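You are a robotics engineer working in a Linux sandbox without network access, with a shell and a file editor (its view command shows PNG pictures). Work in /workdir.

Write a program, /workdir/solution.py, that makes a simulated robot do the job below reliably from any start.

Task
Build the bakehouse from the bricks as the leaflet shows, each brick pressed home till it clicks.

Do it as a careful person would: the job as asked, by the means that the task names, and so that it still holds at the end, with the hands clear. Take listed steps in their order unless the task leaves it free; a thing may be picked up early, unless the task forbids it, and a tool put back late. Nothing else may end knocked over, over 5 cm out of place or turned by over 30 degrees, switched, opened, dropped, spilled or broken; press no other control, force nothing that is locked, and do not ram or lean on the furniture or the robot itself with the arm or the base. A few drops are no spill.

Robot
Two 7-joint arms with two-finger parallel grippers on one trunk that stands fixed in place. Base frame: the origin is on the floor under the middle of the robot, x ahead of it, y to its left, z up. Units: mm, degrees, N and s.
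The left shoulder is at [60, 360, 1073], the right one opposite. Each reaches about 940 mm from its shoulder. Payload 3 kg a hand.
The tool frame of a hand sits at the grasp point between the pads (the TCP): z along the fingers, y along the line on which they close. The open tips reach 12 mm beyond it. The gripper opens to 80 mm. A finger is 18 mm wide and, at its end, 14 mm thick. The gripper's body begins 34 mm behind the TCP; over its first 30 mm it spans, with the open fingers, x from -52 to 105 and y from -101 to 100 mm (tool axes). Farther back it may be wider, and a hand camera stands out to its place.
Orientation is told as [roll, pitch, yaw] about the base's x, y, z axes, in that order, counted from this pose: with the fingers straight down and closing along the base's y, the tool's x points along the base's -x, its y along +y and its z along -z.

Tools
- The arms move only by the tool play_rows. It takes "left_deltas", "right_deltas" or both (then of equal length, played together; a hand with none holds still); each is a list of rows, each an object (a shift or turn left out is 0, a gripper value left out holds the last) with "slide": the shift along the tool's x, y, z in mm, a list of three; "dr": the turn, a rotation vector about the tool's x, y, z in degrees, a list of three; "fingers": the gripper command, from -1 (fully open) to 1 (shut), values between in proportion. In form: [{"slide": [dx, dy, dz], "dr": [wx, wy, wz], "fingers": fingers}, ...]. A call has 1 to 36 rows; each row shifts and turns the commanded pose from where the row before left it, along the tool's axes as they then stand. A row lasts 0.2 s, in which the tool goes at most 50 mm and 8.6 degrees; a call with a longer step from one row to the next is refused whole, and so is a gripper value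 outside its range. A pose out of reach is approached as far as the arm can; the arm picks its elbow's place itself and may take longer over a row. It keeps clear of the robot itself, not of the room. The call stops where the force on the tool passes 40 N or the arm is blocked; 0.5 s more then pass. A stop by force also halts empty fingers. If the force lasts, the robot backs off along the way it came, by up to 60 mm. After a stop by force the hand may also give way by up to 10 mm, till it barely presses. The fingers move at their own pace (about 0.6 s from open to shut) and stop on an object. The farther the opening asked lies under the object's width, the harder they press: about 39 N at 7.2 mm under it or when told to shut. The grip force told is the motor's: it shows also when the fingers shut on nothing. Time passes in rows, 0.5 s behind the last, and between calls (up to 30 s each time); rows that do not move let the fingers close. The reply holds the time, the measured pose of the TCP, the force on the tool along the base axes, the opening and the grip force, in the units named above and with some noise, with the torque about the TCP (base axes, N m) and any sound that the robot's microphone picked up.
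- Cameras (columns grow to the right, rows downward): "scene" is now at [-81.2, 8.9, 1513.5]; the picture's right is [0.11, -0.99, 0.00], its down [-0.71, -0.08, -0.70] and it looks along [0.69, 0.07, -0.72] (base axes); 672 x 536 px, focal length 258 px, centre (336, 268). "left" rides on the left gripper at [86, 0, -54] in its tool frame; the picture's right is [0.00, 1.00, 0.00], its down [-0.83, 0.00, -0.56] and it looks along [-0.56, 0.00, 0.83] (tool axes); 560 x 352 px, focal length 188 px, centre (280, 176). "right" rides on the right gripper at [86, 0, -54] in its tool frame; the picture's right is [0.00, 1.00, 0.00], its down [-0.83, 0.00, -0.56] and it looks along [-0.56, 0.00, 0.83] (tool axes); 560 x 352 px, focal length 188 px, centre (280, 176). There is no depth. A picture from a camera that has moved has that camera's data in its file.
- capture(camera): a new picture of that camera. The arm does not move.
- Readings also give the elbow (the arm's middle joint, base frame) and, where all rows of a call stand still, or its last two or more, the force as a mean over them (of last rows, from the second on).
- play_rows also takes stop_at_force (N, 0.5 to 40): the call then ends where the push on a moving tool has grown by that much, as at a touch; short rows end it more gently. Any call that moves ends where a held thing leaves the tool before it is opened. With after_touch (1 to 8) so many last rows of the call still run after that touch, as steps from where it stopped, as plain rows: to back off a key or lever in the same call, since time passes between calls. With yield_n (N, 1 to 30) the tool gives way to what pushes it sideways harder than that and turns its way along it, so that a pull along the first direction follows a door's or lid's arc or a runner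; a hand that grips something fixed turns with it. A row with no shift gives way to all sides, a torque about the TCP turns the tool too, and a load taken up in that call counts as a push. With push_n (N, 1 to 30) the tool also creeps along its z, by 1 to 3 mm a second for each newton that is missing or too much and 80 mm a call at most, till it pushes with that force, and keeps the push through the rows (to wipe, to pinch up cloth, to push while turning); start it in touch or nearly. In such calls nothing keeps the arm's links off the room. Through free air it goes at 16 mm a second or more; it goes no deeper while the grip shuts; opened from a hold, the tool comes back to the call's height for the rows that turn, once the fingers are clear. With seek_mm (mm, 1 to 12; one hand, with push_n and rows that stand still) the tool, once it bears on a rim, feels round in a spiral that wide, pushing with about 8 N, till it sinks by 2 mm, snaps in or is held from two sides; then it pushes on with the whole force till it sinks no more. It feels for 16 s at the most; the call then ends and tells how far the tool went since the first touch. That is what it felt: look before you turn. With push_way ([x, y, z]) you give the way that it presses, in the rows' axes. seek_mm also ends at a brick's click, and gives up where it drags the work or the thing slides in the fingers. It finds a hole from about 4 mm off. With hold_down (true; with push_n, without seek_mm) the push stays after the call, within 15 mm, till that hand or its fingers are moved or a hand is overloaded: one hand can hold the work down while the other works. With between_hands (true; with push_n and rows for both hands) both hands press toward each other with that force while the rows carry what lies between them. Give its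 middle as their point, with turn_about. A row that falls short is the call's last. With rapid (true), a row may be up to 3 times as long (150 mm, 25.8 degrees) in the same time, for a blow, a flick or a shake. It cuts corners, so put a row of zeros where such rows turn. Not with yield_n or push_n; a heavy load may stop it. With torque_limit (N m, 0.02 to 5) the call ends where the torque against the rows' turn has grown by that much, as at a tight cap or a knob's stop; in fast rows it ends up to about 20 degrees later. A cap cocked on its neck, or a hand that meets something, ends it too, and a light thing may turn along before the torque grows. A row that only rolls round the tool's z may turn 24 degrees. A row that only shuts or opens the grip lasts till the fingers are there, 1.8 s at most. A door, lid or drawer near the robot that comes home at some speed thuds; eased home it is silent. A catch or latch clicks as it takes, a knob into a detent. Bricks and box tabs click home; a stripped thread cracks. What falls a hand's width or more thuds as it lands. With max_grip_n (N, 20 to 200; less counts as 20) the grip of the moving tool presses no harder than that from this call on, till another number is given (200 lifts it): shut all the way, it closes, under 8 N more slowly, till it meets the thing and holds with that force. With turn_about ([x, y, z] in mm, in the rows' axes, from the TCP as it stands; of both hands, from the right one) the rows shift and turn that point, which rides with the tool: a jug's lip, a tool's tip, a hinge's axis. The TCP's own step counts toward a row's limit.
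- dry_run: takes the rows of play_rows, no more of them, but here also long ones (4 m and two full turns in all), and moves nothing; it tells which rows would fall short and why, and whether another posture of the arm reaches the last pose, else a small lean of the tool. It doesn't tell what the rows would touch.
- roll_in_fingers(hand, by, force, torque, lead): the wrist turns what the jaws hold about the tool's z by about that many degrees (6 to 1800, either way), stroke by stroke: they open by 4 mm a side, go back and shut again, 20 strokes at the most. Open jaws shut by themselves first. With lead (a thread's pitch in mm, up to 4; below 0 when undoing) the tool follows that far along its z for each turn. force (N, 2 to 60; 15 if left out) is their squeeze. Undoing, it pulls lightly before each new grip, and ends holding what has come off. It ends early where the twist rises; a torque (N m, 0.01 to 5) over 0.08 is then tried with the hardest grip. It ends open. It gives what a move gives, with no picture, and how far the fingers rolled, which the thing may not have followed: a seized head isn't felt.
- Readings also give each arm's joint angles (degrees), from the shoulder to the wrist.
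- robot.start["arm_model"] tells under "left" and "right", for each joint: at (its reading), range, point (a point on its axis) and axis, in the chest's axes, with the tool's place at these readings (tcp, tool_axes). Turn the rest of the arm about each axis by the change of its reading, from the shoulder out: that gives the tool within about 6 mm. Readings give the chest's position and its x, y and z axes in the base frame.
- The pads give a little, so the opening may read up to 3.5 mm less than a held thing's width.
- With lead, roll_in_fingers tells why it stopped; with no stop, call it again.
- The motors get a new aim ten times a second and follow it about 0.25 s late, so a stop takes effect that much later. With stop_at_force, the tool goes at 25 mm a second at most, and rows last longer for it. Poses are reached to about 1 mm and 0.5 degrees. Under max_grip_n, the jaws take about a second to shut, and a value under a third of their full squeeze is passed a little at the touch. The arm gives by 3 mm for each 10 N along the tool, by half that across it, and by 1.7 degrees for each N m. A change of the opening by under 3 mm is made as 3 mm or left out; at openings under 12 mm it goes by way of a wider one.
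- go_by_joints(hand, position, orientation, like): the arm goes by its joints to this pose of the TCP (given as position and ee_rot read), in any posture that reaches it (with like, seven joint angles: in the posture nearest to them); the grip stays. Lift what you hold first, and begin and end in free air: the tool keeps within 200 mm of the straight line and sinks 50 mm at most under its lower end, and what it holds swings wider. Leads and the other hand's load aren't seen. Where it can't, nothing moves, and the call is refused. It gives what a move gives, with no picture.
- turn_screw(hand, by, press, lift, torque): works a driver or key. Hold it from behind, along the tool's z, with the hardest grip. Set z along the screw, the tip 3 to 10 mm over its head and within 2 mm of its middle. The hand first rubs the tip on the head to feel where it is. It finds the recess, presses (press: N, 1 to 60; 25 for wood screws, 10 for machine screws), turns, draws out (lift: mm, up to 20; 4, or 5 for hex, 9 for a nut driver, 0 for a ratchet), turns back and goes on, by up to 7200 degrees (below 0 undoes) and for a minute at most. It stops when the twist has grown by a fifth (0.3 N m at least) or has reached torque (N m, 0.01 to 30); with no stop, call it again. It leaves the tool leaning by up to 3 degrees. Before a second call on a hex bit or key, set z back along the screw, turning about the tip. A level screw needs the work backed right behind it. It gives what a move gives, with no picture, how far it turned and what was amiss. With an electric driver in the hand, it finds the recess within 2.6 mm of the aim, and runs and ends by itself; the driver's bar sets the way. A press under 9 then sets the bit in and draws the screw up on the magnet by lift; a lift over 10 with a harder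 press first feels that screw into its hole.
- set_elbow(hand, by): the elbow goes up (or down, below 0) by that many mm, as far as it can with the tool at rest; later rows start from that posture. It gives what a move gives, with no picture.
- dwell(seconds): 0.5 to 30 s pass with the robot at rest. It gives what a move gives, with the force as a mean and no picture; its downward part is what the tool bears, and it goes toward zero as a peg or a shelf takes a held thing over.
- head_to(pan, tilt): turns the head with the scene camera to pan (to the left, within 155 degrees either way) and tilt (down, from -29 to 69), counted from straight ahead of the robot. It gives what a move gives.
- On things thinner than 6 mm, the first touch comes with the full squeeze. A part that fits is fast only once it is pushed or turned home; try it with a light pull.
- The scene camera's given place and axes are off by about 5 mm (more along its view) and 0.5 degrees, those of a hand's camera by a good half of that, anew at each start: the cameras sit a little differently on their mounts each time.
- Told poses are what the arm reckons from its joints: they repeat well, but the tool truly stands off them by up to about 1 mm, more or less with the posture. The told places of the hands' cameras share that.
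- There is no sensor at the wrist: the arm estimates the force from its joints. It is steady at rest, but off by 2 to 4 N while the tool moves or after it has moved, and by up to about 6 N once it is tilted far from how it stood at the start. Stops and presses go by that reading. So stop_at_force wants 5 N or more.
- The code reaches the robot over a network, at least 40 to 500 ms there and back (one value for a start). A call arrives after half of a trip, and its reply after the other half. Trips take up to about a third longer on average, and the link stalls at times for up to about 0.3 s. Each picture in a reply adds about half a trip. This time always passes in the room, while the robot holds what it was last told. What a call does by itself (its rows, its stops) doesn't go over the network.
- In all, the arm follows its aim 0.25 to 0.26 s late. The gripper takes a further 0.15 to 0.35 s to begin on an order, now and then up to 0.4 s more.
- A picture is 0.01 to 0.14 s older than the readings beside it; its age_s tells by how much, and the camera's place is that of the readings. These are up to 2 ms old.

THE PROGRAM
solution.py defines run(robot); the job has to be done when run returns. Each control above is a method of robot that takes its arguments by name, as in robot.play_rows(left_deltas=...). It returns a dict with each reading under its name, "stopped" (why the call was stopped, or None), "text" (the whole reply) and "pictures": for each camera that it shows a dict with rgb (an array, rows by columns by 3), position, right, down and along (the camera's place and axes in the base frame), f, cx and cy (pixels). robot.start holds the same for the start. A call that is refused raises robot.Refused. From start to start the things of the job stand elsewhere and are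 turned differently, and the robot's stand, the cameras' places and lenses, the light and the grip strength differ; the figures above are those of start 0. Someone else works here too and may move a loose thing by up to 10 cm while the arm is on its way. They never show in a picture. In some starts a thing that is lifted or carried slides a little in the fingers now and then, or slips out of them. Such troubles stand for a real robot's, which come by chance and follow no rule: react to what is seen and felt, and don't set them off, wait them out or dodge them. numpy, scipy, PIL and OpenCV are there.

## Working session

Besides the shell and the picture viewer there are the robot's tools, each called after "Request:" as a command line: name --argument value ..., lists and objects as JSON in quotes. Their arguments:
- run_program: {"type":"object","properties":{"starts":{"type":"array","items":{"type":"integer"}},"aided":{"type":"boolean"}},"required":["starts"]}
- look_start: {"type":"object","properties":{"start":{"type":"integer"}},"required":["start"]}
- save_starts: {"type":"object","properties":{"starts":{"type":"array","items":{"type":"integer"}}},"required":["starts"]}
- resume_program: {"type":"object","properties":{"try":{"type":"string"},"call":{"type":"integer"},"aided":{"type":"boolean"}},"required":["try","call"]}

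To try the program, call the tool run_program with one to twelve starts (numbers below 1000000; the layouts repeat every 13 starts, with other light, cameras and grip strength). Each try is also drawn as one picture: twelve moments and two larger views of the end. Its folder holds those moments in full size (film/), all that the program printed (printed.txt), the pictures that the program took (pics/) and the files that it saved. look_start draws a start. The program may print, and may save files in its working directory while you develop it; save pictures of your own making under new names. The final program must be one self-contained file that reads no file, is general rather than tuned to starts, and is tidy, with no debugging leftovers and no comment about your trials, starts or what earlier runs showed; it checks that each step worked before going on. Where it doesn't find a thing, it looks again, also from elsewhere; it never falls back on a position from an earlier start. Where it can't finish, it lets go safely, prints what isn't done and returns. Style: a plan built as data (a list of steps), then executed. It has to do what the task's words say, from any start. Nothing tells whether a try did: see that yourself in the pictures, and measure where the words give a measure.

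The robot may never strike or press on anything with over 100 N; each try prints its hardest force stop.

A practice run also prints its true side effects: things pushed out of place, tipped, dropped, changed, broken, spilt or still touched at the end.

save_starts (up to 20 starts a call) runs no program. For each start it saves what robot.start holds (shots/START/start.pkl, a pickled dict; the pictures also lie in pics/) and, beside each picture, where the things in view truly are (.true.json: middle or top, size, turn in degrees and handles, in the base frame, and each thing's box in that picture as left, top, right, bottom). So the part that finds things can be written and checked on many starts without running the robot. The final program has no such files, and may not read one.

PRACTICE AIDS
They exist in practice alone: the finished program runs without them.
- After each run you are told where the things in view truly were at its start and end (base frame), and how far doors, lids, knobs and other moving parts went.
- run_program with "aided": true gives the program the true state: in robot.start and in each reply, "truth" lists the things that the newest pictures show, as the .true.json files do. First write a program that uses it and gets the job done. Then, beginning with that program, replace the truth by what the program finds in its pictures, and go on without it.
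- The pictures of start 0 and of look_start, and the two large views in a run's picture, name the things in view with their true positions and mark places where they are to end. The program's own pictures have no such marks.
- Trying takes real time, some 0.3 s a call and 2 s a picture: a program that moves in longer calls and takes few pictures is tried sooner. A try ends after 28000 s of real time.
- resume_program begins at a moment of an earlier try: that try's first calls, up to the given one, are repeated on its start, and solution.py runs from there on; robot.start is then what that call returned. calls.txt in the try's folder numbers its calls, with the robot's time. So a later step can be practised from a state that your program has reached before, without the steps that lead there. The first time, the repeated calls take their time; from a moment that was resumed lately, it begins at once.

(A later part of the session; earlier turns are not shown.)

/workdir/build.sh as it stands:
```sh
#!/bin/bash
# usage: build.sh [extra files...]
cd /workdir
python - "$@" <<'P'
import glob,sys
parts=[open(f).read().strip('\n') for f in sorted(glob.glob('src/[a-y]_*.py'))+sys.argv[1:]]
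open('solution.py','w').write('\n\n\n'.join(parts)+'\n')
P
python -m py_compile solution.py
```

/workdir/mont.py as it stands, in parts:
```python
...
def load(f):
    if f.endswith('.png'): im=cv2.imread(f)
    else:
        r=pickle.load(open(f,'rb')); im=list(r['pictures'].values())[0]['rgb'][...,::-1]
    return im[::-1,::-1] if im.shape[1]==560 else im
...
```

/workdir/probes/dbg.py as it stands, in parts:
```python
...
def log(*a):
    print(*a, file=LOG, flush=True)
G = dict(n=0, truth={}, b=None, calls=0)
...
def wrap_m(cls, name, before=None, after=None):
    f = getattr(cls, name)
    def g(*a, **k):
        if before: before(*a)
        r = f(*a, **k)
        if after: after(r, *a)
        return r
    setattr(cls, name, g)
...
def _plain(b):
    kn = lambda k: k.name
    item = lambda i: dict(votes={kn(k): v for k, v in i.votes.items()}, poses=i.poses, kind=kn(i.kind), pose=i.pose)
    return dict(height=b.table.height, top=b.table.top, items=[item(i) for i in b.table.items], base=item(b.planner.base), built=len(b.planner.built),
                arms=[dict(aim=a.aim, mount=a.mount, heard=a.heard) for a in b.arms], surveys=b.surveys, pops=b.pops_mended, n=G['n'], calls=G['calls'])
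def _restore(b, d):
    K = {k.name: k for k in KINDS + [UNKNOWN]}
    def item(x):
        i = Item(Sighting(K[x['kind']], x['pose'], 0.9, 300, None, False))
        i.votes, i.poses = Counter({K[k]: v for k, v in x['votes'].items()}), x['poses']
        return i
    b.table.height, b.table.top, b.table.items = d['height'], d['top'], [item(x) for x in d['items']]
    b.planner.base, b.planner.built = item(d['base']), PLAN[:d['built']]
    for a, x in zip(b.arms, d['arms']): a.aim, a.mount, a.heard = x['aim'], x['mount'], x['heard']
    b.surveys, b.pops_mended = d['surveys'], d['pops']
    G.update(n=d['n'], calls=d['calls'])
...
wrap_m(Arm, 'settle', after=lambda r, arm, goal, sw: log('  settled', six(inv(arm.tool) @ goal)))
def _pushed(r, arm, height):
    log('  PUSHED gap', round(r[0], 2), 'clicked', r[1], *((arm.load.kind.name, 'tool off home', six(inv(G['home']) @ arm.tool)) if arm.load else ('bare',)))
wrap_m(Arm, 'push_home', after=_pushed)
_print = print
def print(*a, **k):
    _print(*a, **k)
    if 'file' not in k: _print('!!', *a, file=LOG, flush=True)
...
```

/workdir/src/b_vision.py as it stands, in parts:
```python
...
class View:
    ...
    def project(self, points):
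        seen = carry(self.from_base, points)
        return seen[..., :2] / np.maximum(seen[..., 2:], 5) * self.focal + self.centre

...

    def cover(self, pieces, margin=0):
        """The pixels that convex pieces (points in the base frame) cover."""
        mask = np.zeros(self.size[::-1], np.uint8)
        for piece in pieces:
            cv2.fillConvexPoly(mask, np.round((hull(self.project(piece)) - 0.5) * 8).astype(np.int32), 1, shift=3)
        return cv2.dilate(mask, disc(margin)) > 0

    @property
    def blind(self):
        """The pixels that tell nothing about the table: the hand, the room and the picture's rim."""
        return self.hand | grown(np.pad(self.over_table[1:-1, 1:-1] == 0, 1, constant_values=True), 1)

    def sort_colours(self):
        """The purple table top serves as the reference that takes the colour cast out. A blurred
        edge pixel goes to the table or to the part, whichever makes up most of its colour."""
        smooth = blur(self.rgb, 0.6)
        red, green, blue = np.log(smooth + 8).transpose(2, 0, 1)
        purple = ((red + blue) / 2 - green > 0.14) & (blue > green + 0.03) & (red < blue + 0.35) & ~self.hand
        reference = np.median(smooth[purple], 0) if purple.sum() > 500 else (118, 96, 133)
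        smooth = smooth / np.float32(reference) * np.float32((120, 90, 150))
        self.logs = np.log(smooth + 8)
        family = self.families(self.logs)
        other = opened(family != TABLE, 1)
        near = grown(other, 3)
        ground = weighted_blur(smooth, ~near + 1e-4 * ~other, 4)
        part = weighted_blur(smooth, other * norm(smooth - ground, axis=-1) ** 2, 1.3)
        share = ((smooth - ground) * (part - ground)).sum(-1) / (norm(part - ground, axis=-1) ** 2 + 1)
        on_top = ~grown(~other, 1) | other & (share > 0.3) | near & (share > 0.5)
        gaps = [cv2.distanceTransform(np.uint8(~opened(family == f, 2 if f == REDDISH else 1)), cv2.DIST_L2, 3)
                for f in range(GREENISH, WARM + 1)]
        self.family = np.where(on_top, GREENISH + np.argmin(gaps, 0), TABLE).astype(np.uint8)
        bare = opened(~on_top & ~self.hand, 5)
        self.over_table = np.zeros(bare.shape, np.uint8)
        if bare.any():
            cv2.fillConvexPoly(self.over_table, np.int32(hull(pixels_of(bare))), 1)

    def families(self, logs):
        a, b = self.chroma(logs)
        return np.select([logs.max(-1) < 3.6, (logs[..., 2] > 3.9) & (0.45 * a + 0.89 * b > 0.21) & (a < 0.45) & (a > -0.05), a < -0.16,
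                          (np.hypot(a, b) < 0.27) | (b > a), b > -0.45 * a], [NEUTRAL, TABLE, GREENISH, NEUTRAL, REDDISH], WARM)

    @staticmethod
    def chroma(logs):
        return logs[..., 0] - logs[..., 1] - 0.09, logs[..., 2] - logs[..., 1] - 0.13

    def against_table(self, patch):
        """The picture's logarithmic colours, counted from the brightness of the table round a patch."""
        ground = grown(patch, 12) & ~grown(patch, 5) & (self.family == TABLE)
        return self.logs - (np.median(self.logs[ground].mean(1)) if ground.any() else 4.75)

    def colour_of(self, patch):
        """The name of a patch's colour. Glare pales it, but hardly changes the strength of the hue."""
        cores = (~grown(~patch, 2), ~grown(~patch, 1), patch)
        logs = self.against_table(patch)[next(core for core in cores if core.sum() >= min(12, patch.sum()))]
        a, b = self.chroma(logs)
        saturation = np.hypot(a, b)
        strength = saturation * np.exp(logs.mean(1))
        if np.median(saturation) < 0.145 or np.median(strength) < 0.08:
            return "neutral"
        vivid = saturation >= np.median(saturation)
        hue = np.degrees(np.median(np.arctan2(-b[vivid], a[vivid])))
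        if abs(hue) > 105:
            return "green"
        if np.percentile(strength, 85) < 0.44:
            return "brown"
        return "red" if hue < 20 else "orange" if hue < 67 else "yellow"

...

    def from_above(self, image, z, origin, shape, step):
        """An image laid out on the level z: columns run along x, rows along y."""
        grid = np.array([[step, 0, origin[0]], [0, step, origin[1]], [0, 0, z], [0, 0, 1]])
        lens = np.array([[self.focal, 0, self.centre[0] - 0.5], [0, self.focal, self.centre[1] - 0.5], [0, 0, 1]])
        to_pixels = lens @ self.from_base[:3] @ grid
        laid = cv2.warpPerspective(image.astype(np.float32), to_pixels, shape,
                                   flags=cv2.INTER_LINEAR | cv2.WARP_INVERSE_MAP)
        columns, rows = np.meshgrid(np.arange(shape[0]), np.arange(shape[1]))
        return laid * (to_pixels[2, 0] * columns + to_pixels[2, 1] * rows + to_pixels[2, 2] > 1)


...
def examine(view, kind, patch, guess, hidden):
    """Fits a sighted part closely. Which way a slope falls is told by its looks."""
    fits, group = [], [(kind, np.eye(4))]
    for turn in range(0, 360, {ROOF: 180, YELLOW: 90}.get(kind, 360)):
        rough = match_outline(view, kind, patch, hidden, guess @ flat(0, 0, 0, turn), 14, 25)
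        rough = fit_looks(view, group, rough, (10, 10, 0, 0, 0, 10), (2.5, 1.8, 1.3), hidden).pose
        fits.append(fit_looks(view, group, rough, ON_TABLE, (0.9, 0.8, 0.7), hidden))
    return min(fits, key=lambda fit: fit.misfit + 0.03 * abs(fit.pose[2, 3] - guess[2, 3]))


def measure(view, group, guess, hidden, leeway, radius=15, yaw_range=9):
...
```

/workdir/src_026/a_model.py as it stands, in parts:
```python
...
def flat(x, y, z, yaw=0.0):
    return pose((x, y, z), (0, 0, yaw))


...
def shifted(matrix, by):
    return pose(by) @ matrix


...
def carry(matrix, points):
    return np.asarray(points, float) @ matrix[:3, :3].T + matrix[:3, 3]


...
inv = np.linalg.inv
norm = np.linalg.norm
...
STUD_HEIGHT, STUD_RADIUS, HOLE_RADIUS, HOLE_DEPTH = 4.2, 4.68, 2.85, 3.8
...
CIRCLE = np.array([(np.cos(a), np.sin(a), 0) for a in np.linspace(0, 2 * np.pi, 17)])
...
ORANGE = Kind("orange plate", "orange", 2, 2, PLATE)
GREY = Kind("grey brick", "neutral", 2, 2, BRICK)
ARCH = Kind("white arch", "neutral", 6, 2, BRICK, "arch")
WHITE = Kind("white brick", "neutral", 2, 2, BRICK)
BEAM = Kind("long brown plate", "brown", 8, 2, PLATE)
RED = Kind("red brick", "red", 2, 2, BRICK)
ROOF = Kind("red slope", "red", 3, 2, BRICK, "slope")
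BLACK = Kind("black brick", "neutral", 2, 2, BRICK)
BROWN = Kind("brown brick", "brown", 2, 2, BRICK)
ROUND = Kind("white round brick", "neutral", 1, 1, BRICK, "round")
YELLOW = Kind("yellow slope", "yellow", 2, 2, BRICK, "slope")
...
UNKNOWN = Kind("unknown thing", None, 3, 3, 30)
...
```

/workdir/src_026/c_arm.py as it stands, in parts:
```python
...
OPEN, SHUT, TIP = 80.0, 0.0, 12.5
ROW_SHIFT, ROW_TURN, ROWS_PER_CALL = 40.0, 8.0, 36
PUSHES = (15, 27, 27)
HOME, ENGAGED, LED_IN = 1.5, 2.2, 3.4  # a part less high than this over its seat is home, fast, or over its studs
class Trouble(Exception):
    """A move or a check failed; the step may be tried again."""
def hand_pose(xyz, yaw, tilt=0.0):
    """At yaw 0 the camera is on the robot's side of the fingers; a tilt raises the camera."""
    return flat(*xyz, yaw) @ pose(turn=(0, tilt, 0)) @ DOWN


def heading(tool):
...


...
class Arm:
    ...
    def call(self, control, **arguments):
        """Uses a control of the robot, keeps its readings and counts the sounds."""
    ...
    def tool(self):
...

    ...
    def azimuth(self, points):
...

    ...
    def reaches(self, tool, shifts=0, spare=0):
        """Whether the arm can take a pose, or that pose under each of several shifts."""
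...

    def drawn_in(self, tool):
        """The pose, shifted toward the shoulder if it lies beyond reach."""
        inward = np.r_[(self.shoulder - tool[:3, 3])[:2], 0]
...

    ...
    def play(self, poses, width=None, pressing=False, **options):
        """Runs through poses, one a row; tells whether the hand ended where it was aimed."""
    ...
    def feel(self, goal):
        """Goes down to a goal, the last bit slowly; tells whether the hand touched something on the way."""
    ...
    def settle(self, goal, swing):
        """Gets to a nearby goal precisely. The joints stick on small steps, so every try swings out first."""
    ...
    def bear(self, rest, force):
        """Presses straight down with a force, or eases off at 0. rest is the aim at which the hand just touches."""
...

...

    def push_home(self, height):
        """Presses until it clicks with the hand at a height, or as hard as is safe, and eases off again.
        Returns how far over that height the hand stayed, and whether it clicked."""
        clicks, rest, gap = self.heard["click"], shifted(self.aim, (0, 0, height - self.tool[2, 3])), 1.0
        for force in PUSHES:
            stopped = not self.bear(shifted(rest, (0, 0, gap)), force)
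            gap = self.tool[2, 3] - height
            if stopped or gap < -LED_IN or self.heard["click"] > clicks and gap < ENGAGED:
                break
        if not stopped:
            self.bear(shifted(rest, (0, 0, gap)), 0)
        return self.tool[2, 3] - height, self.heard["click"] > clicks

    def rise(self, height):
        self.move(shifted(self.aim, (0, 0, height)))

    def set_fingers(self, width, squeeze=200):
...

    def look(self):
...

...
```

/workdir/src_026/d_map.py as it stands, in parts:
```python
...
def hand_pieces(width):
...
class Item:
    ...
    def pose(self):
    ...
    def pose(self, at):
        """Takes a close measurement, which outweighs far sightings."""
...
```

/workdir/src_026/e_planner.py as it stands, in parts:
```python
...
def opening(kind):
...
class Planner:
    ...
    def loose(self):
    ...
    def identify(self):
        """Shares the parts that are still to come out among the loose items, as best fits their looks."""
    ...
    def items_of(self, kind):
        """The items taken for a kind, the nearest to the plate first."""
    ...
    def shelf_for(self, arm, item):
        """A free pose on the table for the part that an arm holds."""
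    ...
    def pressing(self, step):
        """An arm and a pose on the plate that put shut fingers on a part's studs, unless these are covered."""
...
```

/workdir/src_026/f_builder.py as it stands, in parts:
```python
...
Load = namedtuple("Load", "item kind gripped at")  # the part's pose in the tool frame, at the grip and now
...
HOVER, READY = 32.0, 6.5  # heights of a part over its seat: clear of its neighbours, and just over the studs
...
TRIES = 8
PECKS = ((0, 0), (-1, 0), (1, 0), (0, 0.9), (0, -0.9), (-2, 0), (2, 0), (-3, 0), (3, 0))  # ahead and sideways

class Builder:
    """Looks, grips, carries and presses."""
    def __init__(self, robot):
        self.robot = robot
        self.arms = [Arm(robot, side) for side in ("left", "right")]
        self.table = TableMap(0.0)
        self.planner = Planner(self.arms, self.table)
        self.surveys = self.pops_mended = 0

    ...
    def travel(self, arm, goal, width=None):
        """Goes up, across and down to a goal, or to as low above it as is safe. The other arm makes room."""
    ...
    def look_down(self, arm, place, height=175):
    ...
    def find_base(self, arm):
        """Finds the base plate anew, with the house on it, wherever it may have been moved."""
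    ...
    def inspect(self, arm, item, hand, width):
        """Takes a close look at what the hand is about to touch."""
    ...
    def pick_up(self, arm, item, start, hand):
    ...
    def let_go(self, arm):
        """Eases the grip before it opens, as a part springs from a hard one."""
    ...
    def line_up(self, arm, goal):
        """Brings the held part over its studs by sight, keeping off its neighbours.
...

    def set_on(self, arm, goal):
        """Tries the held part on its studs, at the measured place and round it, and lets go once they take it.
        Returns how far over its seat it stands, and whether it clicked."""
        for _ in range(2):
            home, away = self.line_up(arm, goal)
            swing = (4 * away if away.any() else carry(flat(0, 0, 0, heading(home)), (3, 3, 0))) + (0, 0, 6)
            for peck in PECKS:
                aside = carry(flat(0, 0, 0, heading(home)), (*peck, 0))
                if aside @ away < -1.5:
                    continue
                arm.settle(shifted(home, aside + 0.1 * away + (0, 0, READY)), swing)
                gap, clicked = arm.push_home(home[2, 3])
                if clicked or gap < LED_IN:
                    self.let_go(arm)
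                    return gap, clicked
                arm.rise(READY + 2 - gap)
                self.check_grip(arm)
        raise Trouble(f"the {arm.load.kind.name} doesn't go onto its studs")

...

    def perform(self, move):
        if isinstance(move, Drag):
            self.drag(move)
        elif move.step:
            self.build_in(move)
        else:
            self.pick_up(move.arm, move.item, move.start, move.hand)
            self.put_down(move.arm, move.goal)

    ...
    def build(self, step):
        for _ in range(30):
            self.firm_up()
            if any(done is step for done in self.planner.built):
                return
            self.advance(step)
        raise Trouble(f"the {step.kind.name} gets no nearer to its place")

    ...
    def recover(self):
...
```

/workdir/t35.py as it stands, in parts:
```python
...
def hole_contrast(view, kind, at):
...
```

```bash
cd /workdir && export OMP_NUM_THREADS=1 OPENBLAS_NUM_THREADS=1 && cat > ed.py <<'E'
def sub(f,old,new):
    s=open('/workdir/src/'+f).read(); assert s.count(old)==1,(s.count(old),old); open('/workdir/src/'+f,'w').write(s.replace(old,new))
def between(f,a,b,new):
    s=open('/workdir/src/'+f).read(); i=s.index(a); j=s.index(b,i) if b else len(s); open('/workdir/src/'+f,'w').write(s[:i]+new+s[j:])
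E
python - <<'E'
from ed import *
sub('b_vision.py','''    return min(fits, key=lambda fit: fit.misfit + 0.03 * abs(fit.pose[2, 3] - guess[2, 3]))
''','''    return min(fits, key=lambda fit: fit.misfit + 0.03 * abs(fit.pose[2, 3] - guess[2, 3])
               - min(view.hole_contrast(kind, fit.pose), 0.4))
''')
sub('b_vision.py','''    def from_above(self''','''    def hole_contrast(self, kind, at):
        """How much darker the picture is where a part has the hollows of its studs than round them."""
        def brightness(radius):
            pixels = self.project(carry(at, kind.holes[:, None] + radius * CIRCLE))
            return cv2.remap(self.logs.max(-1), np.float32(pixels - 0.5), None, cv2.INTER_LINEAR).mean(1)

        return np.median(brightness(3.8) - brightness(1.2))

    def from_above(self''')
sub('c_arm.py','PUSHES = (15, 27, 27)','PUSHES = (15, 27, 31)')
between('c_arm.py','    def push_home(','    def rise(','''    def rub(self, rest, inner, outer):
        """Circles outward while bearing down lightly, so that the studs find their way in."""
        middle = shifted(rest, -4.5 * self.give)
        spiral = [shifted(middle, radius * np.array([np.cos(angle), np.sin(angle), 0]))
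                  for radius, angle in zip(np.linspace(inner, outer, 33), np.linspace(0, 6 * np.pi, 33))]
        self.bear(rest, 4.5)
        return self.play(spiral + [middle] * 2, pressing=True)

    def push_home(self, height, rubs=()):
        """Presses until it clicks with the hand at a height, or as hard as is safe, and eases off again.
        While the hand stays high, it rubs round and presses anew. Returns how far over that height it stayed."""
        clicks, rest, gap = self.heard["click"], shifted(self.aim, (0, 0, height - self.tool[2, 3])), 1.0
        for radii, force in product((None, *rubs), PUSHES):
            if radii and force == PUSHES[0]:
                if gap < ENGAGED:
                    break
                if not self.rub(shifted(rest, (0, 0, gap)), *radii):
                    return self.tool[2, 3] - height
                gap = self.tool[2, 3] - height
            if not self.bear(shifted(rest, (0, 0, gap)), force):
                return self.tool[2, 3] - height
            gap = self.tool[2, 3] - height
            if gap < -LED_IN or self.heard["click"] > clicks and gap < ENGAGED:
                break
        self.bear(shifted(rest, (0, 0, gap)), 0)
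        return self.tool[2, 3] - height

''')
sub('f_builder.py','PECKS = ((0, 0), (-1, 0), (1, 0), (0, 0.9), (0, -0.9), (-2, 0), (2, 0), (-3, 0), (3, 0))  # ahead and sideways','RUBS = ((0.7, 2.2), (2.0, 3.8))  # first and last radius of each spiral')
sub('f_builder.py','self.surveys = self.pops_mended = 0','self.surveys = 0')
between('f_builder.py','    def set_on(','    def perform(','''    @property
    def clicks(self):
        """How many parts are fast: each clicks once as it goes home, and pops if it comes loose."""
        return sum(arm.heard["click"] - arm.heard["pop"] for arm in self.arms)

    def set_on(self, arm, goal):
        """Presses the held part onto its studs and lets go once they take it; returns how far over its seat it is."""
        clicks = self.clicks
        for _ in range(3):
            home, away = self.line_up(arm, goal)
            swing = (4 * away if away.any() else carry(flat(0, 0, 0, heading(home)), (3, 3, 0))) + (0, 0, 6)
            arm.settle(shifted(home, 0.1 * away + (0, 0, READY)), swing)
            gap = arm.push_home(home[2, 3], RUBS)
            if self.clicks > clicks or gap < LED_IN:
                self.let_go(arm)
                return gap
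            arm.rise(READY + 2 - gap)
        raise Trouble(f"the {arm.load.kind.name} doesn't go onto its studs")

    def press(self, arm, local):
        """Presses on the house with shut fingers; returns how much too high they stayed."""
        self.inspect(arm, self.planner.base, self.planner.base.pose @ local, SHUT)
        hand = self.planner.base.pose @ local
        self.travel(arm, shifted(hand, (0, 0, 20)), SHUT)
        gap = arm.tool[2, 3] - hand[2, 3] if arm.feel(shifted(hand, (0, 0, 5.5))) else arm.push_home(hand[2, 3])
        arm.rise(40)
        return gap

    def build_in(self, move):
        """Carries a part to its place and makes sure that it is home; one that only rests there is gripped anew."""
        arm, item, hand, start, goal, step = move
        grip, clicks = inv(start) @ hand, self.clicks
        for _ in range(3):
            self.pick_up(arm, item, start, start @ grip)
            gap = self.set_on(arm, goal)
            for _ in range(2):
                if (self.clicks <= clicks or abs(gap) > HOME) and (pressing := self.planner.pressing(step)):
                    gap = self.press(*pressing)
            if abs(gap) < HOME:
                return self.planner.built.append(step)
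            if not 0 < gap < 2 * STUD_HEIGHT:
                break
            start = shifted(self.planner.base.pose @ goal, (0, 0, gap))
        raise Trouble(f"the {step.kind.name} didn't stay on its studs")

    def firm_up(self):
        """While a click is missing, presses on the parts that lie open, the newest first."""
        for step in 2 * self.planner.built[::-1]:
            if self.clicks < len(self.planner.built) and (pressing := self.planner.pressing(step)):
                self.press(*pressing)

''')
sub('f_builder.py','''            self.firm_up()
            if any(done is step for done in self.planner.built):
                return
''','''            if any(done is step for done in self.planner.built):
                return self.firm_up()
''')
s=open('probes/dbg.py').read()
s=s.replace("pops=b.pops_mended, ","").replace("b.surveys, b.pops_mended = d['surveys'], d['pops']","b.surveys = d['surveys']")
s=s.replace("""def _pushed(r, arm, height):
    log('  PUSHED gap', round(r[0], 2), 'clicked', r[1],""","""def _pushed(r, arm, height, *a):
    log('  PUSHED gap', round(r, 2), 'clicked', arm.heard['click'] > G['clicks'],""")
s=s.replace("wrap_m(Arm, 'push_home', after=_pushed)","wrap_m(Arm, 'push_home', before=lambda arm, *a: G.update(clicks=arm.heard['click']), after=_pushed)\nwrap_m(Arm, 'rub', before=lambda arm, *a: log('  RUB', *a[1:]))")
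open('probes/dbg.py','w').write(s)
E
cat st.py; python t33.py ROOF YELLOW | tail -3
```

```text
import re,glob,sys
for f in sorted(glob.glob(f'runs/{sys.argv[1]}_*/log.txt')):
    out=[];cur=None
    for l in open(f):
        m=re.match(r'PERFORM (\w+) (\w)\w+ (.*?) \[.*tilt (\d+) (.*)',l)
        if m:
            w=m[3].split(); nm=w[0][:3]+w[-1][:2]
            out.append(f" {m[2]}.{nm}{'/'+m[4] if m[4]!='0' else ''}{'' if m[5]=='step' else '>' if m[1]=='Carry' else '~'}")
        m=re.match(r'  PUSHED gap (\S+) clicked (\w+) (\w+)',l)
        if m: out.append((f"({'P' if m[3]=='bare' else ''}{m[1]}{'c' if m[2]=='True' else ''})") if float(m[1])<3.4 or m[3]=='bare' else 'x')
        if l.startswith('!!'): out.append('!')
        if 'pop' in l and 'heard' in l: out.append('POP')
        if 'left the tool' in l: out.append('SLIP')
    print(f.split('/')[1],re.sub('x{6,}',lambda m:f'x{len(m[0])}',''.join(out)))
026_start14 101 yellow slope [0.61 0.39 0.72 0.06 0.37 0.66 0.56]
026_start23 70 red slope [-0.07 -0.75 -0.56 -0.13  0.44  0.63  0.34]
122 med [ 0.19  0.02 -0.12  0.1   0.33  0.34  0.36] p90 [1.23 0.86 1.45 0.61 0.44 0.54 0.63]
```

```bash
cd /workdir && cat > probes/drops.py <<'E'
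import json
def rounds(b, arm, place):
    views = []
    for roll in (135, 45, -45, -135):
        yaw = arm.azimuth(place) + arm.sign * (roll + arm.ROLL_MIDDLE)
        b.travel(arm, arm.drawn_in(hand_pose(carry(flat(*place[:2], b.table.height + 135, yaw), (-50, 0, 0)), yaw)), SHUT)
        views.append(arm.look())
    return views
NAMES = {ORANGE: 'orange', GREY: 'grey', ARCH: 'white two-by-six', WHITE: 'white two-by-two', BEAM: 'brown two-by-eight', RED: 'red two-by-two', ROOF: 'red two-by-three', BLACK: 'black', BROWN: 'brown two-by-two', ROUND: 'white round', YELLOW: 'yellow'}
def run(robot):
    cfg = json.load(open('/workdir/drops.json'))
    rng = np.random.default_rng(cfg['seed'])
    b = Builder(robot)
    _restore(b, pickle.load(open(cfg['state'], 'rb')))
    G['n'] = 0
    out = []
    for kn, count in cfg['kinds']:
      kind = globals()[kn]
      for _ in range(count):
        try:
            b.planner.identify()
            items = b.planner.items_of(kind)
            if not items: break
            item = items[0]
            picks = b.planner.picks(kind, item.pose, b.planner.obstacles(item))
            if not picks: break
            p = picks[0]
            b.inspect(p.arm, item, p.start @ p.grip.hand, opening(kind))
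            p = b.planner.picks(kind, item.pose, b.planner.obstacles(item))[0]
            arm, origin = p.arm, item.pose
            b.pick_up(arm, item, p.start, p.start @ p.grip.hand)
            base = b.planner.base.pose
            target = carry(base, (rng.uniform(-85, 85), rng.uniform(-55, 55), 0))
            top = b.table.height + max([s.at[2, 3] + s.kind.height for s in b.planner.built] + [6]) + 45
            way = (target - arm.aim[:3, 3]) * (1, 1, 0); way /= norm(way)
            yaw = heading(arm.aim) + rng.uniform(-40, 40)
            b.travel(arm, hand_pose((*(target - 110 * way)[:2], top), yaw))
            arm.set_fingers(SHUT, squeeze=20)
            rows = [{'slide': (arm.aim[:3, :3].T @ way * 25).tolist(), 'dr': [0, 0, 2]} for _ in range(6)]
            rows[2]['fingers'] = 1 - (opening(kind) + 6) / 40
            for r in rows: arm.aim = arm.aim @ pose(r['slide'], r['dr'])
            arm.load = None
            arm.call('play_rows', **{arm.side + '_deltas': rows}); arm.aim = arm.tool
            arm.rise(30)
            first = G['n']
            b.look_down(arm, target[:2], 190)
            known = [i.pose[:2, 3] for i in b.planner.loose] 
            built = [(base @ s.at)[:3, 3] + (0, 0, (s.kind.height + 4.2) / 2) for s in b.planner.built]
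            def stray():
                ts = [t for t in G['truth'] if t['name'].startswith(NAMES[kind]) and all(norm(t['centre'][:2] - k) > 8 for k in known) and all(norm(t['centre'] - k) > 6 for k in built)]
                return ts[0] if ts else None
            t = stray()
            place = np.array(t['centre']) + (*rng.normal(0, 12, 2), 0) if t else target
            rounds(b, arm, place)
            t = stray() or t
            loc = carry(inv(base), t['centre']).round() if t else None
            print('DROP', kn, 'aim', carry(inv(base), target)[:2].round(), 'landed', loc, t and (t['tilt'], t['foot_top_z']))
            out.append(dict(kind=kind.name, first=first, truth=t, place=place, items=[(i.kind.name, i.pose) for i in b.planner.loose]))
            pickle.dump(out, open('drops.pkl', 'wb'))
            if not t: break
            # clear it away with the truth
            obstacles = b.planner.obstacles()
            z = max(t['foot_top_z'][0] + 16.5, t['centre'][2] + 6)
            hands = [hand_pose((*t['centre'][:2], z), t['yaw'] + k, tilt) for k in ((0, 180) if kind.period > 90 else (0, 90, 180, 270)) for tilt in (0, 15, 30)]
            hands = [h for h in hands if arm.reaches(h)]
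            hand = max(hands, key=lambda h: min(obstacles.gap(h, hand_pieces(opening(kind) + 4)), 3) + h[2, 2] * -3)
            b.travel(arm, shifted(hand, (0, 0, 25)), opening(kind) + 4)
            arm.feel(hand)
            arm.set_fingers(SHUT)
            w = arm.width
            arm.rise(50)
            if arm.width < 5:
                print('  not cleared'); break
            rel = inv(hand) @ flat(*t['centre'][:2], t['foot_top_z'][0], t['yaw'])
            arm.load = Load(item, kind, rel, rel)
            goal = b.planner.shelf_for(arm, item)
            b.travel(arm, shifted(goal @ inv(rel), (0, 0, 30)))
            arm.feel(shifted(goal @ inv(rel), (0, 0, -8)))
            b.let_go(arm)
            b.look_down(arm, goal[:2, 3])
            t2 = stray()
            print('  width', w, 'put down', t2 and t2['tilt'])
            if not t2 or t2['tilt'] > 5:
                if t2:
                    first = G['n']; place = np.array(t2['centre']); b.look_down(arm, place[:2], 190); rounds(b, arm, place)
                    out.append(dict(kind=kind.name, first=first, truth=t2, place=place, items=[(i.kind.name, i.pose) for i in b.planner.loose]))
                    pickle.dump(out, open('drops.pkl', 'wb'))
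                    item.votes = Counter({UNKNOWN: 1}); item.kind = UNKNOWN; item.pose = flat(*place[:2], b.table.height); b.table.items.append(item)
                break
            item.pose = flat(*t2['centre'][:2], b.table.height, t2['yaw']); b.table.items.append(item)
            b.find_base(arm)
        except Trouble as e:
            print('trouble', e); b.recover()
E
echo '{"seed":1,"state":"/workdir/runs/026_start23/s0383.pkl","kinds":[["BROWN",5],["BLACK",5],["YELLOW",4],["ROUND",4]]}' > drops.json; ./build.sh probes/dbg.py probes/drops.py
```

```text
(no output)
```

Request:
resume_program --try "026_start23" --call 383 --aided true

```text
start 23: the program ran to its end; ended at 1310 s after 222 calls; force stops 0; side effects: none; picture: runs/029_start23/film.png
truly, at the start (base frame, mm): green base plate middle [797.0, 141.0, 745.0], turned -26.0 degrees; orange two-by-two building plate middle [620.0, 339.0, 745.0], turned -104.0 degrees; grey two-by-two brick middle [859.0, -395.0, 752.0], turned 80.0 degrees; grey two-by-two brick middle [813.0, -36.0, 752.0], turned -142.0 degrees; white two-by-six arch brick middle [754.0, -155.0, 752.0], turned 104.0 degrees; white two-by-two brick middle [673.0, -25.0, 752.0], turned -83.0 degrees; white two-by-two brick middle [665.0, 245.0, 752.0], turned -7.0 degrees; brown two-by-eight building plate middle [775.0, 345.0, 745.0], turned -7.0 degrees; red two-by-two brick middle [668.0, -232.0, 752.0], turned -131.0 degrees; red two-by-three sloped brick middle [605.0, 115.0, 752.0], turned 112.0 degrees; red two-by-three sloped brick middle [731.0, -354.0, 752.0], turned -80.0 degrees; black two-by-two brick middle [886.0, -44.0, 752.0], turned 74.0 degrees; brown two-by-two brick middle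 [598.0, 44.0, 752.0], turned -174.0 degrees; yellow two-by-two sloped brick middle [852.0, -264.0, 752.0], turned -26.0 degrees; white round brick middle [620.0, -70.0, 752.0], turned -102.0 degrees
truly, at the end (base frame, mm): green base plate middle [665.0, 27.0, 745.0], turned -24.0 degrees; orange two-by-two building plate middle [657.0, 48.0, 752.0], turned -114.0 degrees; grey two-by-two brick middle [686.0, 35.0, 758.0], turned 66.0 degrees; grey two-by-two brick middle [627.0, 60.0, 758.0], turned -24.0 degrees; white two-by-six arch brick middle [657.0, 48.0, 777.0], turned 156.0 degrees; white two-by-two brick middle [627.0, 60.0, 797.0], turned -23.0 degrees; white two-by-two brick middle [686.0, 35.0, 796.0], turned 66.0 degrees; brown two-by-eight building plate middle [657.0, 48.0, 809.0], turned -24.0 degrees; red two-by-two brick middle [657.0, 48.0, 822.0], turned 156.0 degrees; red two-by-three sloped brick middle [620.0, 64.0, 822.0], turned 156.0 degrees; red two-by-three sloped brick middle [693.0, 32.0, 822.0], turned -24.0 degrees; black two-by-two brick middle [764.0, -194.0, 756.0], turned 80.0 degrees; brown two-by-two brick middle [735.0, -121.0, 756.0], turned -6.0 degrees; yellow two-by-two sloped brick middle [795.0, -269.0, 756.0], turned -55.0 degrees; white round brick middle [722.0, -3.0, 757.0], turned -10.0 degrees; brick leaflet middle [1050.0, -74.0, 873.0], turned -98.0 degrees
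DROP BROWN aim [ 2. 50.] landed [178.  -3.  16.] (90, [740.0, 772.0])
trouble the brown brick has left the fingers
DROP BROWN aim [-13.  36.] landed [123.  -2.  16.] (90, [740.0, 772.0])
  width 22.8 put down 90
DROP BLACK aim [43.  4.] landed [65. -4. 23.] (14, [747.0, 779.0])
trouble the black brick has left the fingers
DROP BLACK aim [ -8. -40.] landed [ 32. -76.  16.] (90, [740.0, 772.0])
  width 34.6 put down 90
DROP YELLOW aim [ 43. -24.] landed [ 51. -43.  26.] (90, [751.0, 782.0])
  width 22.8 put down 90
DROP ROUND aim [38.  5.] landed [51. -7. 17.] (115, [742.0, 771.0])
  not cleared
```

```bash
cd /workdir && ls && cat build.sh && wc -l src/*.py && cat src/a_model.py
```

```text
__pycache__
build.sh
col.py
colrows.pkl
dev.py
drops.json
ed.py
geo.py
gm.py
lib0.py
mont.py
pics
probes
rectleaf.py
runs
seatdata.py
seg.py
shots
simplan.py
solution.py
src
src_024
src_026
st.py
start0
t1.py
t10.py
t11.py
t12.py
t13.py
t14.py
t15.py
t16.py
t17.py
t18.py
t19.py
t2.py
t20.py
t21.py
t22.py
t23.py
t24.py
t25.py
t26.py
t27.py
t28.py
t29.py
t3.py
t30.py
t31.py
t32.py
t33.py
t34.py
t35.py
t4.py
t5.py
t6.py
t7.py
t8.py
t9.py
vis0.py
#!/bin/bash
# usage: build.sh [extra files...]
cd /workdir
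python - "$@" <<'P'
import glob,sys
parts=[open(f).read().strip('\n') for f in sorted(glob.glob('src/[a-y]_*.py'))+sys.argv[1:]]
open('solution.py','w').write('\n\n\n'.join(parts)+'\n')
P
python -m py_compile solution.py
  185 src/a_model.py
  451 src/b_vision.py
  238 src/c_arm.py
  162 src/d_map.py
  318 src/e_planner.py
  460 src/f_builder.py
 1814 total
"""Builds the brick bakehouse of the leaflet with two arms and their hand cameras.

Units are mm and degrees. A pose is a 4 x 4 matrix. A part's frame sits in the middle of its
underside, x along its length (down the slope, if it has one) and z up.
"""
from collections import Counter, namedtuple
from functools import lru_cache
from itertools import product

import cv2
import numpy as np
from scipy.optimize import least_squares, linear_sum_assignment
from scipy.spatial import ConvexHull
from scipy.spatial.transform import Rotation

# ------------------------------------------------------------------------------------------
# Geometry


def pose(xyz=(0, 0, 0), turn=(0, 0, 0)):
    matrix = np.eye(4)
    matrix[:3, :3] = Rotation.from_rotvec(turn, degrees=True).as_matrix()
    matrix[:3, 3] = xyz
    return matrix


def flat(x, y, z, yaw=0.0):
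    return pose((x, y, z), (0, 0, yaw))


def six(matrix):
    """A pose as its shift and its rotation vector."""
    return np.r_[matrix[:3, 3], Rotation.from_matrix(matrix[:3, :3]).as_rotvec(degrees=True)]


def shifted(matrix, by):
    return pose(by) @ matrix


def at_height(matrix, z):
    return shifted(matrix, (0, 0, z - matrix[2, 3]))


def carry(matrix, points):
    return np.asarray(points, float) @ matrix[:3, :3].T + matrix[:3, 3]


def yaw_of(matrix):
    return np.degrees(np.arctan2(matrix[1, 0], matrix[0, 0]))


def level(matrix, z):
    """A pose laid flat at a height."""
    return flat(*matrix[:2, 3], z, yaw_of(matrix))


def wrap(angle, period=360.0):
    return (angle + period / 2) % period - period / 2


def corners(xs, ys, zs):
    return np.array([(x, y, z) for x in xs for y in ys for z in zs], float)


def hull(points):
    return cv2.convexHull(np.asarray(points, np.float32)[:, :2].copy())[:, 0]


inv = np.linalg.inv
norm = np.linalg.norm

# ------------------------------------------------------------------------------------------
# The parts

PITCH, BRICK, PLATE, PLAY, LIP = 16.0, 19.2, 6.4, 0.2, 6.7
STUD_HEIGHT, STUD_RADIUS, HOLE_RADIUS, HOLE_DEPTH = 4.2, 4.68, 2.85, 3.8
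TOP, SIDES, SLANT, STUD_WALLS, STUD_TOP, HOLE_WALL, HOLE_FLOOR, SHADES = 0, 1, 5, 6, 10, 11, 12, 13
CIRCLE = np.array([(np.cos(a), np.sin(a), 0) for a in np.linspace(0, 2 * np.pi, 17)])


class Solid:
    """Faces in drawing order, each with the number of the shade it takes."""

    def __init__(self):
        self.faces = []
        self.holes = np.zeros((0, 3))

    def add(self, polygons, shade):
        polygons = np.array(polygons, float)
        normal = np.cross(polygons[0], np.roll(polygons[0], -1, 0)).sum(0)
        self.faces.append((polygons, normal, shade))

    def add_prism(self, profile, y0, y1):
        """A profile in x and z, anticlockwise, drawn out along y."""
        edges = list(zip(profile, profile[1:] + profile[:1]))
        for (x0, z0), (x1, z1) in sorted(edges, key=lambda e: -e[1][0] + e[0][0]):
            shade = (SIDES + 2 + (z1 > z0) if x0 == x1 else TOP if z0 == z1 and x1 < x0 else SLANT)
            self.add([[(x0, y0, z0), (x0, y1, z0), (x1, y1, z1), (x1, y0, z1)]], shade)
        self.add([[(x, y0, z) for x, z in profile]], SIDES)
        self.add([[(x, y1, z) for x, z in profile[::-1]]], SIDES + 1)
        return self

    def add_cylinders(self, feet, radius, height, wall_shade, top_shade):
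        rim, up = feet[:, None] + CIRCLE * radius, np.array([0, 0, height])
        for i in range(16):
            self.add(np.stack([rim[:, i], rim[:, i + 1], rim[:, i + 1] + up, rim[:, i] + up], 1),
                     wall_shade + i // 4)
        self.add(rim[:, :-1] + up, top_shade)


class Kind(Solid):
    """One kind of part: its looks and its measures."""

    def __init__(self, name, colour, long, wide, height, form="block"):
        super().__init__()
        self.name, self.colour, self.height, self.form = name, colour, height, form
        self.half = a, b = long * PITCH / 2 - PLAY, wide * PITCH / 2 - PLAY
        self.shape = (long, wide, height, form)
        self.period = {"slope": 360, "round": 30}.get(form, 90 if long == wide else 180)
        columns = 1 if form == "slope" else long
        studs = np.array([((i - (long - 1) / 2) * PITCH, (j - (wide - 1) / 2) * PITCH, height)
                          for i in range(columns) for j in range(wide)])
        if form == "round":
            self.add_cylinders(np.zeros((1, 3)), a, height, SIDES, TOP)
        else:
            profile = [(-a, 0), (a, 0), (a, height), (-a, height)]
            if form == "slope":
                profile[2:3] = [(a, LIP), (PITCH - PLAY - a, height)]
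            if form == "arch":
                profile[1:1] = [(-32 * np.cos(t), 12.8 * np.sin(t)) for t in np.linspace(0, np.pi, 11)]
            self.add_prism(profile, -b, b)
        self.add_cylinders(studs, STUD_RADIUS, STUD_HEIGHT, STUD_WALLS, STUD_TOP)
        self.holes = studs + (0, 0, STUD_HEIGHT)
        self.add(self.holes[:, None] + CIRCLE[:-1] * HOLE_RADIUS, HOLE_WALL)
        points = np.concatenate([polygons.reshape(-1, 3) for polygons, _, _ in self.faces])
        self.shell = points[ConvexHull(points).vertices]
        top = height + STUD_HEIGHT
        self.box = corners((-a, a), (-b, b), (0, top))
        low, ridge = (LIP + 1, 13 - a) if form == "slope" else (top, 0)
        self.column = np.array([(x, y, z) for y in (-b, b)
                                for x, z in ((-a, -200), (a, -200), (a, low), (ridge, top), (-a, top))])
        self.slant = np.array([top - low, 0, a - ridge]) / np.hypot(top - low, a - ridge)

    def stances(self, at):
        """The poses in which the part looks just as it does in the given one."""
        return [at @ flat(0, 0, 0, yaw) for yaw in range(0, 360, self.period)]


BASE = Kind("green base plate", "green", 10, 6, PLATE)
ORANGE = Kind("orange plate", "orange", 2, 2, PLATE)
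GREY = Kind("grey brick", "neutral", 2, 2, BRICK)
ARCH = Kind("white arch", "neutral", 6, 2, BRICK, "arch")
WHITE = Kind("white brick", "neutral", 2, 2, BRICK)
BEAM = Kind("long brown plate", "brown", 8, 2, PLATE)
RED = Kind("red brick", "red", 2, 2, BRICK)
ROOF = Kind("red slope", "red", 3, 2, BRICK, "slope")
BLACK = Kind("black brick", "neutral", 2, 2, BRICK)
BROWN = Kind("brown brick", "brown", 2, 2, BRICK)
ROUND = Kind("white round brick", "neutral", 1, 1, BRICK, "round")
YELLOW = Kind("yellow slope", "yellow", 2, 2, BRICK, "slope")
KINDS = [BASE, ORANGE, GREY, ARCH, WHITE, BEAM, RED, ROOF, BLACK, BROWN, ROUND, YELLOW]
UNKNOWN = Kind("unknown thing", None, 3, 3, 30)
PAD = Solid().add_prism([(-9, -5), (9, -5), (9, 12.5), (-9, 12.5)], -4.7, 4.7)

# ------------------------------------------------------------------------------------------
# The plan: the leaflet's steps on the base plate, each part with its pose in the plate's frame

Step = namedtuple("Step", "number kind at")
PLAN = [
    Step(2, ORANGE, flat(-16, 16, 6.4)),
    Step(3, GREY, flat(-48, 16, 6.4)),
    Step(3, GREY, flat(16, 16, 6.4)),
    Step(4, ARCH, flat(-16, 16, 25.6)),
    Step(5, WHITE, flat(-48, 16, 44.8)),
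    Step(5, WHITE, flat(16, 16, 44.8)),
    Step(6, BEAM, flat(-16, 16, 64.0)),
    Step(7, RED, flat(-16, 16, 70.4)),
    Step(7, ROOF, flat(-56, 16, 70.4, 180)),
    Step(7, ROOF, flat(24, 16, 70.4)),
    Step(8, BLACK, flat(-16, 16, 89.6)),
    Step(9, BROWN, flat(64, -32, 6.4)),
    Step(10, ROUND, flat(-8, 24, 108.8)),
    Step(10, YELLOW, flat(64, -32, 25.6)),
]
```

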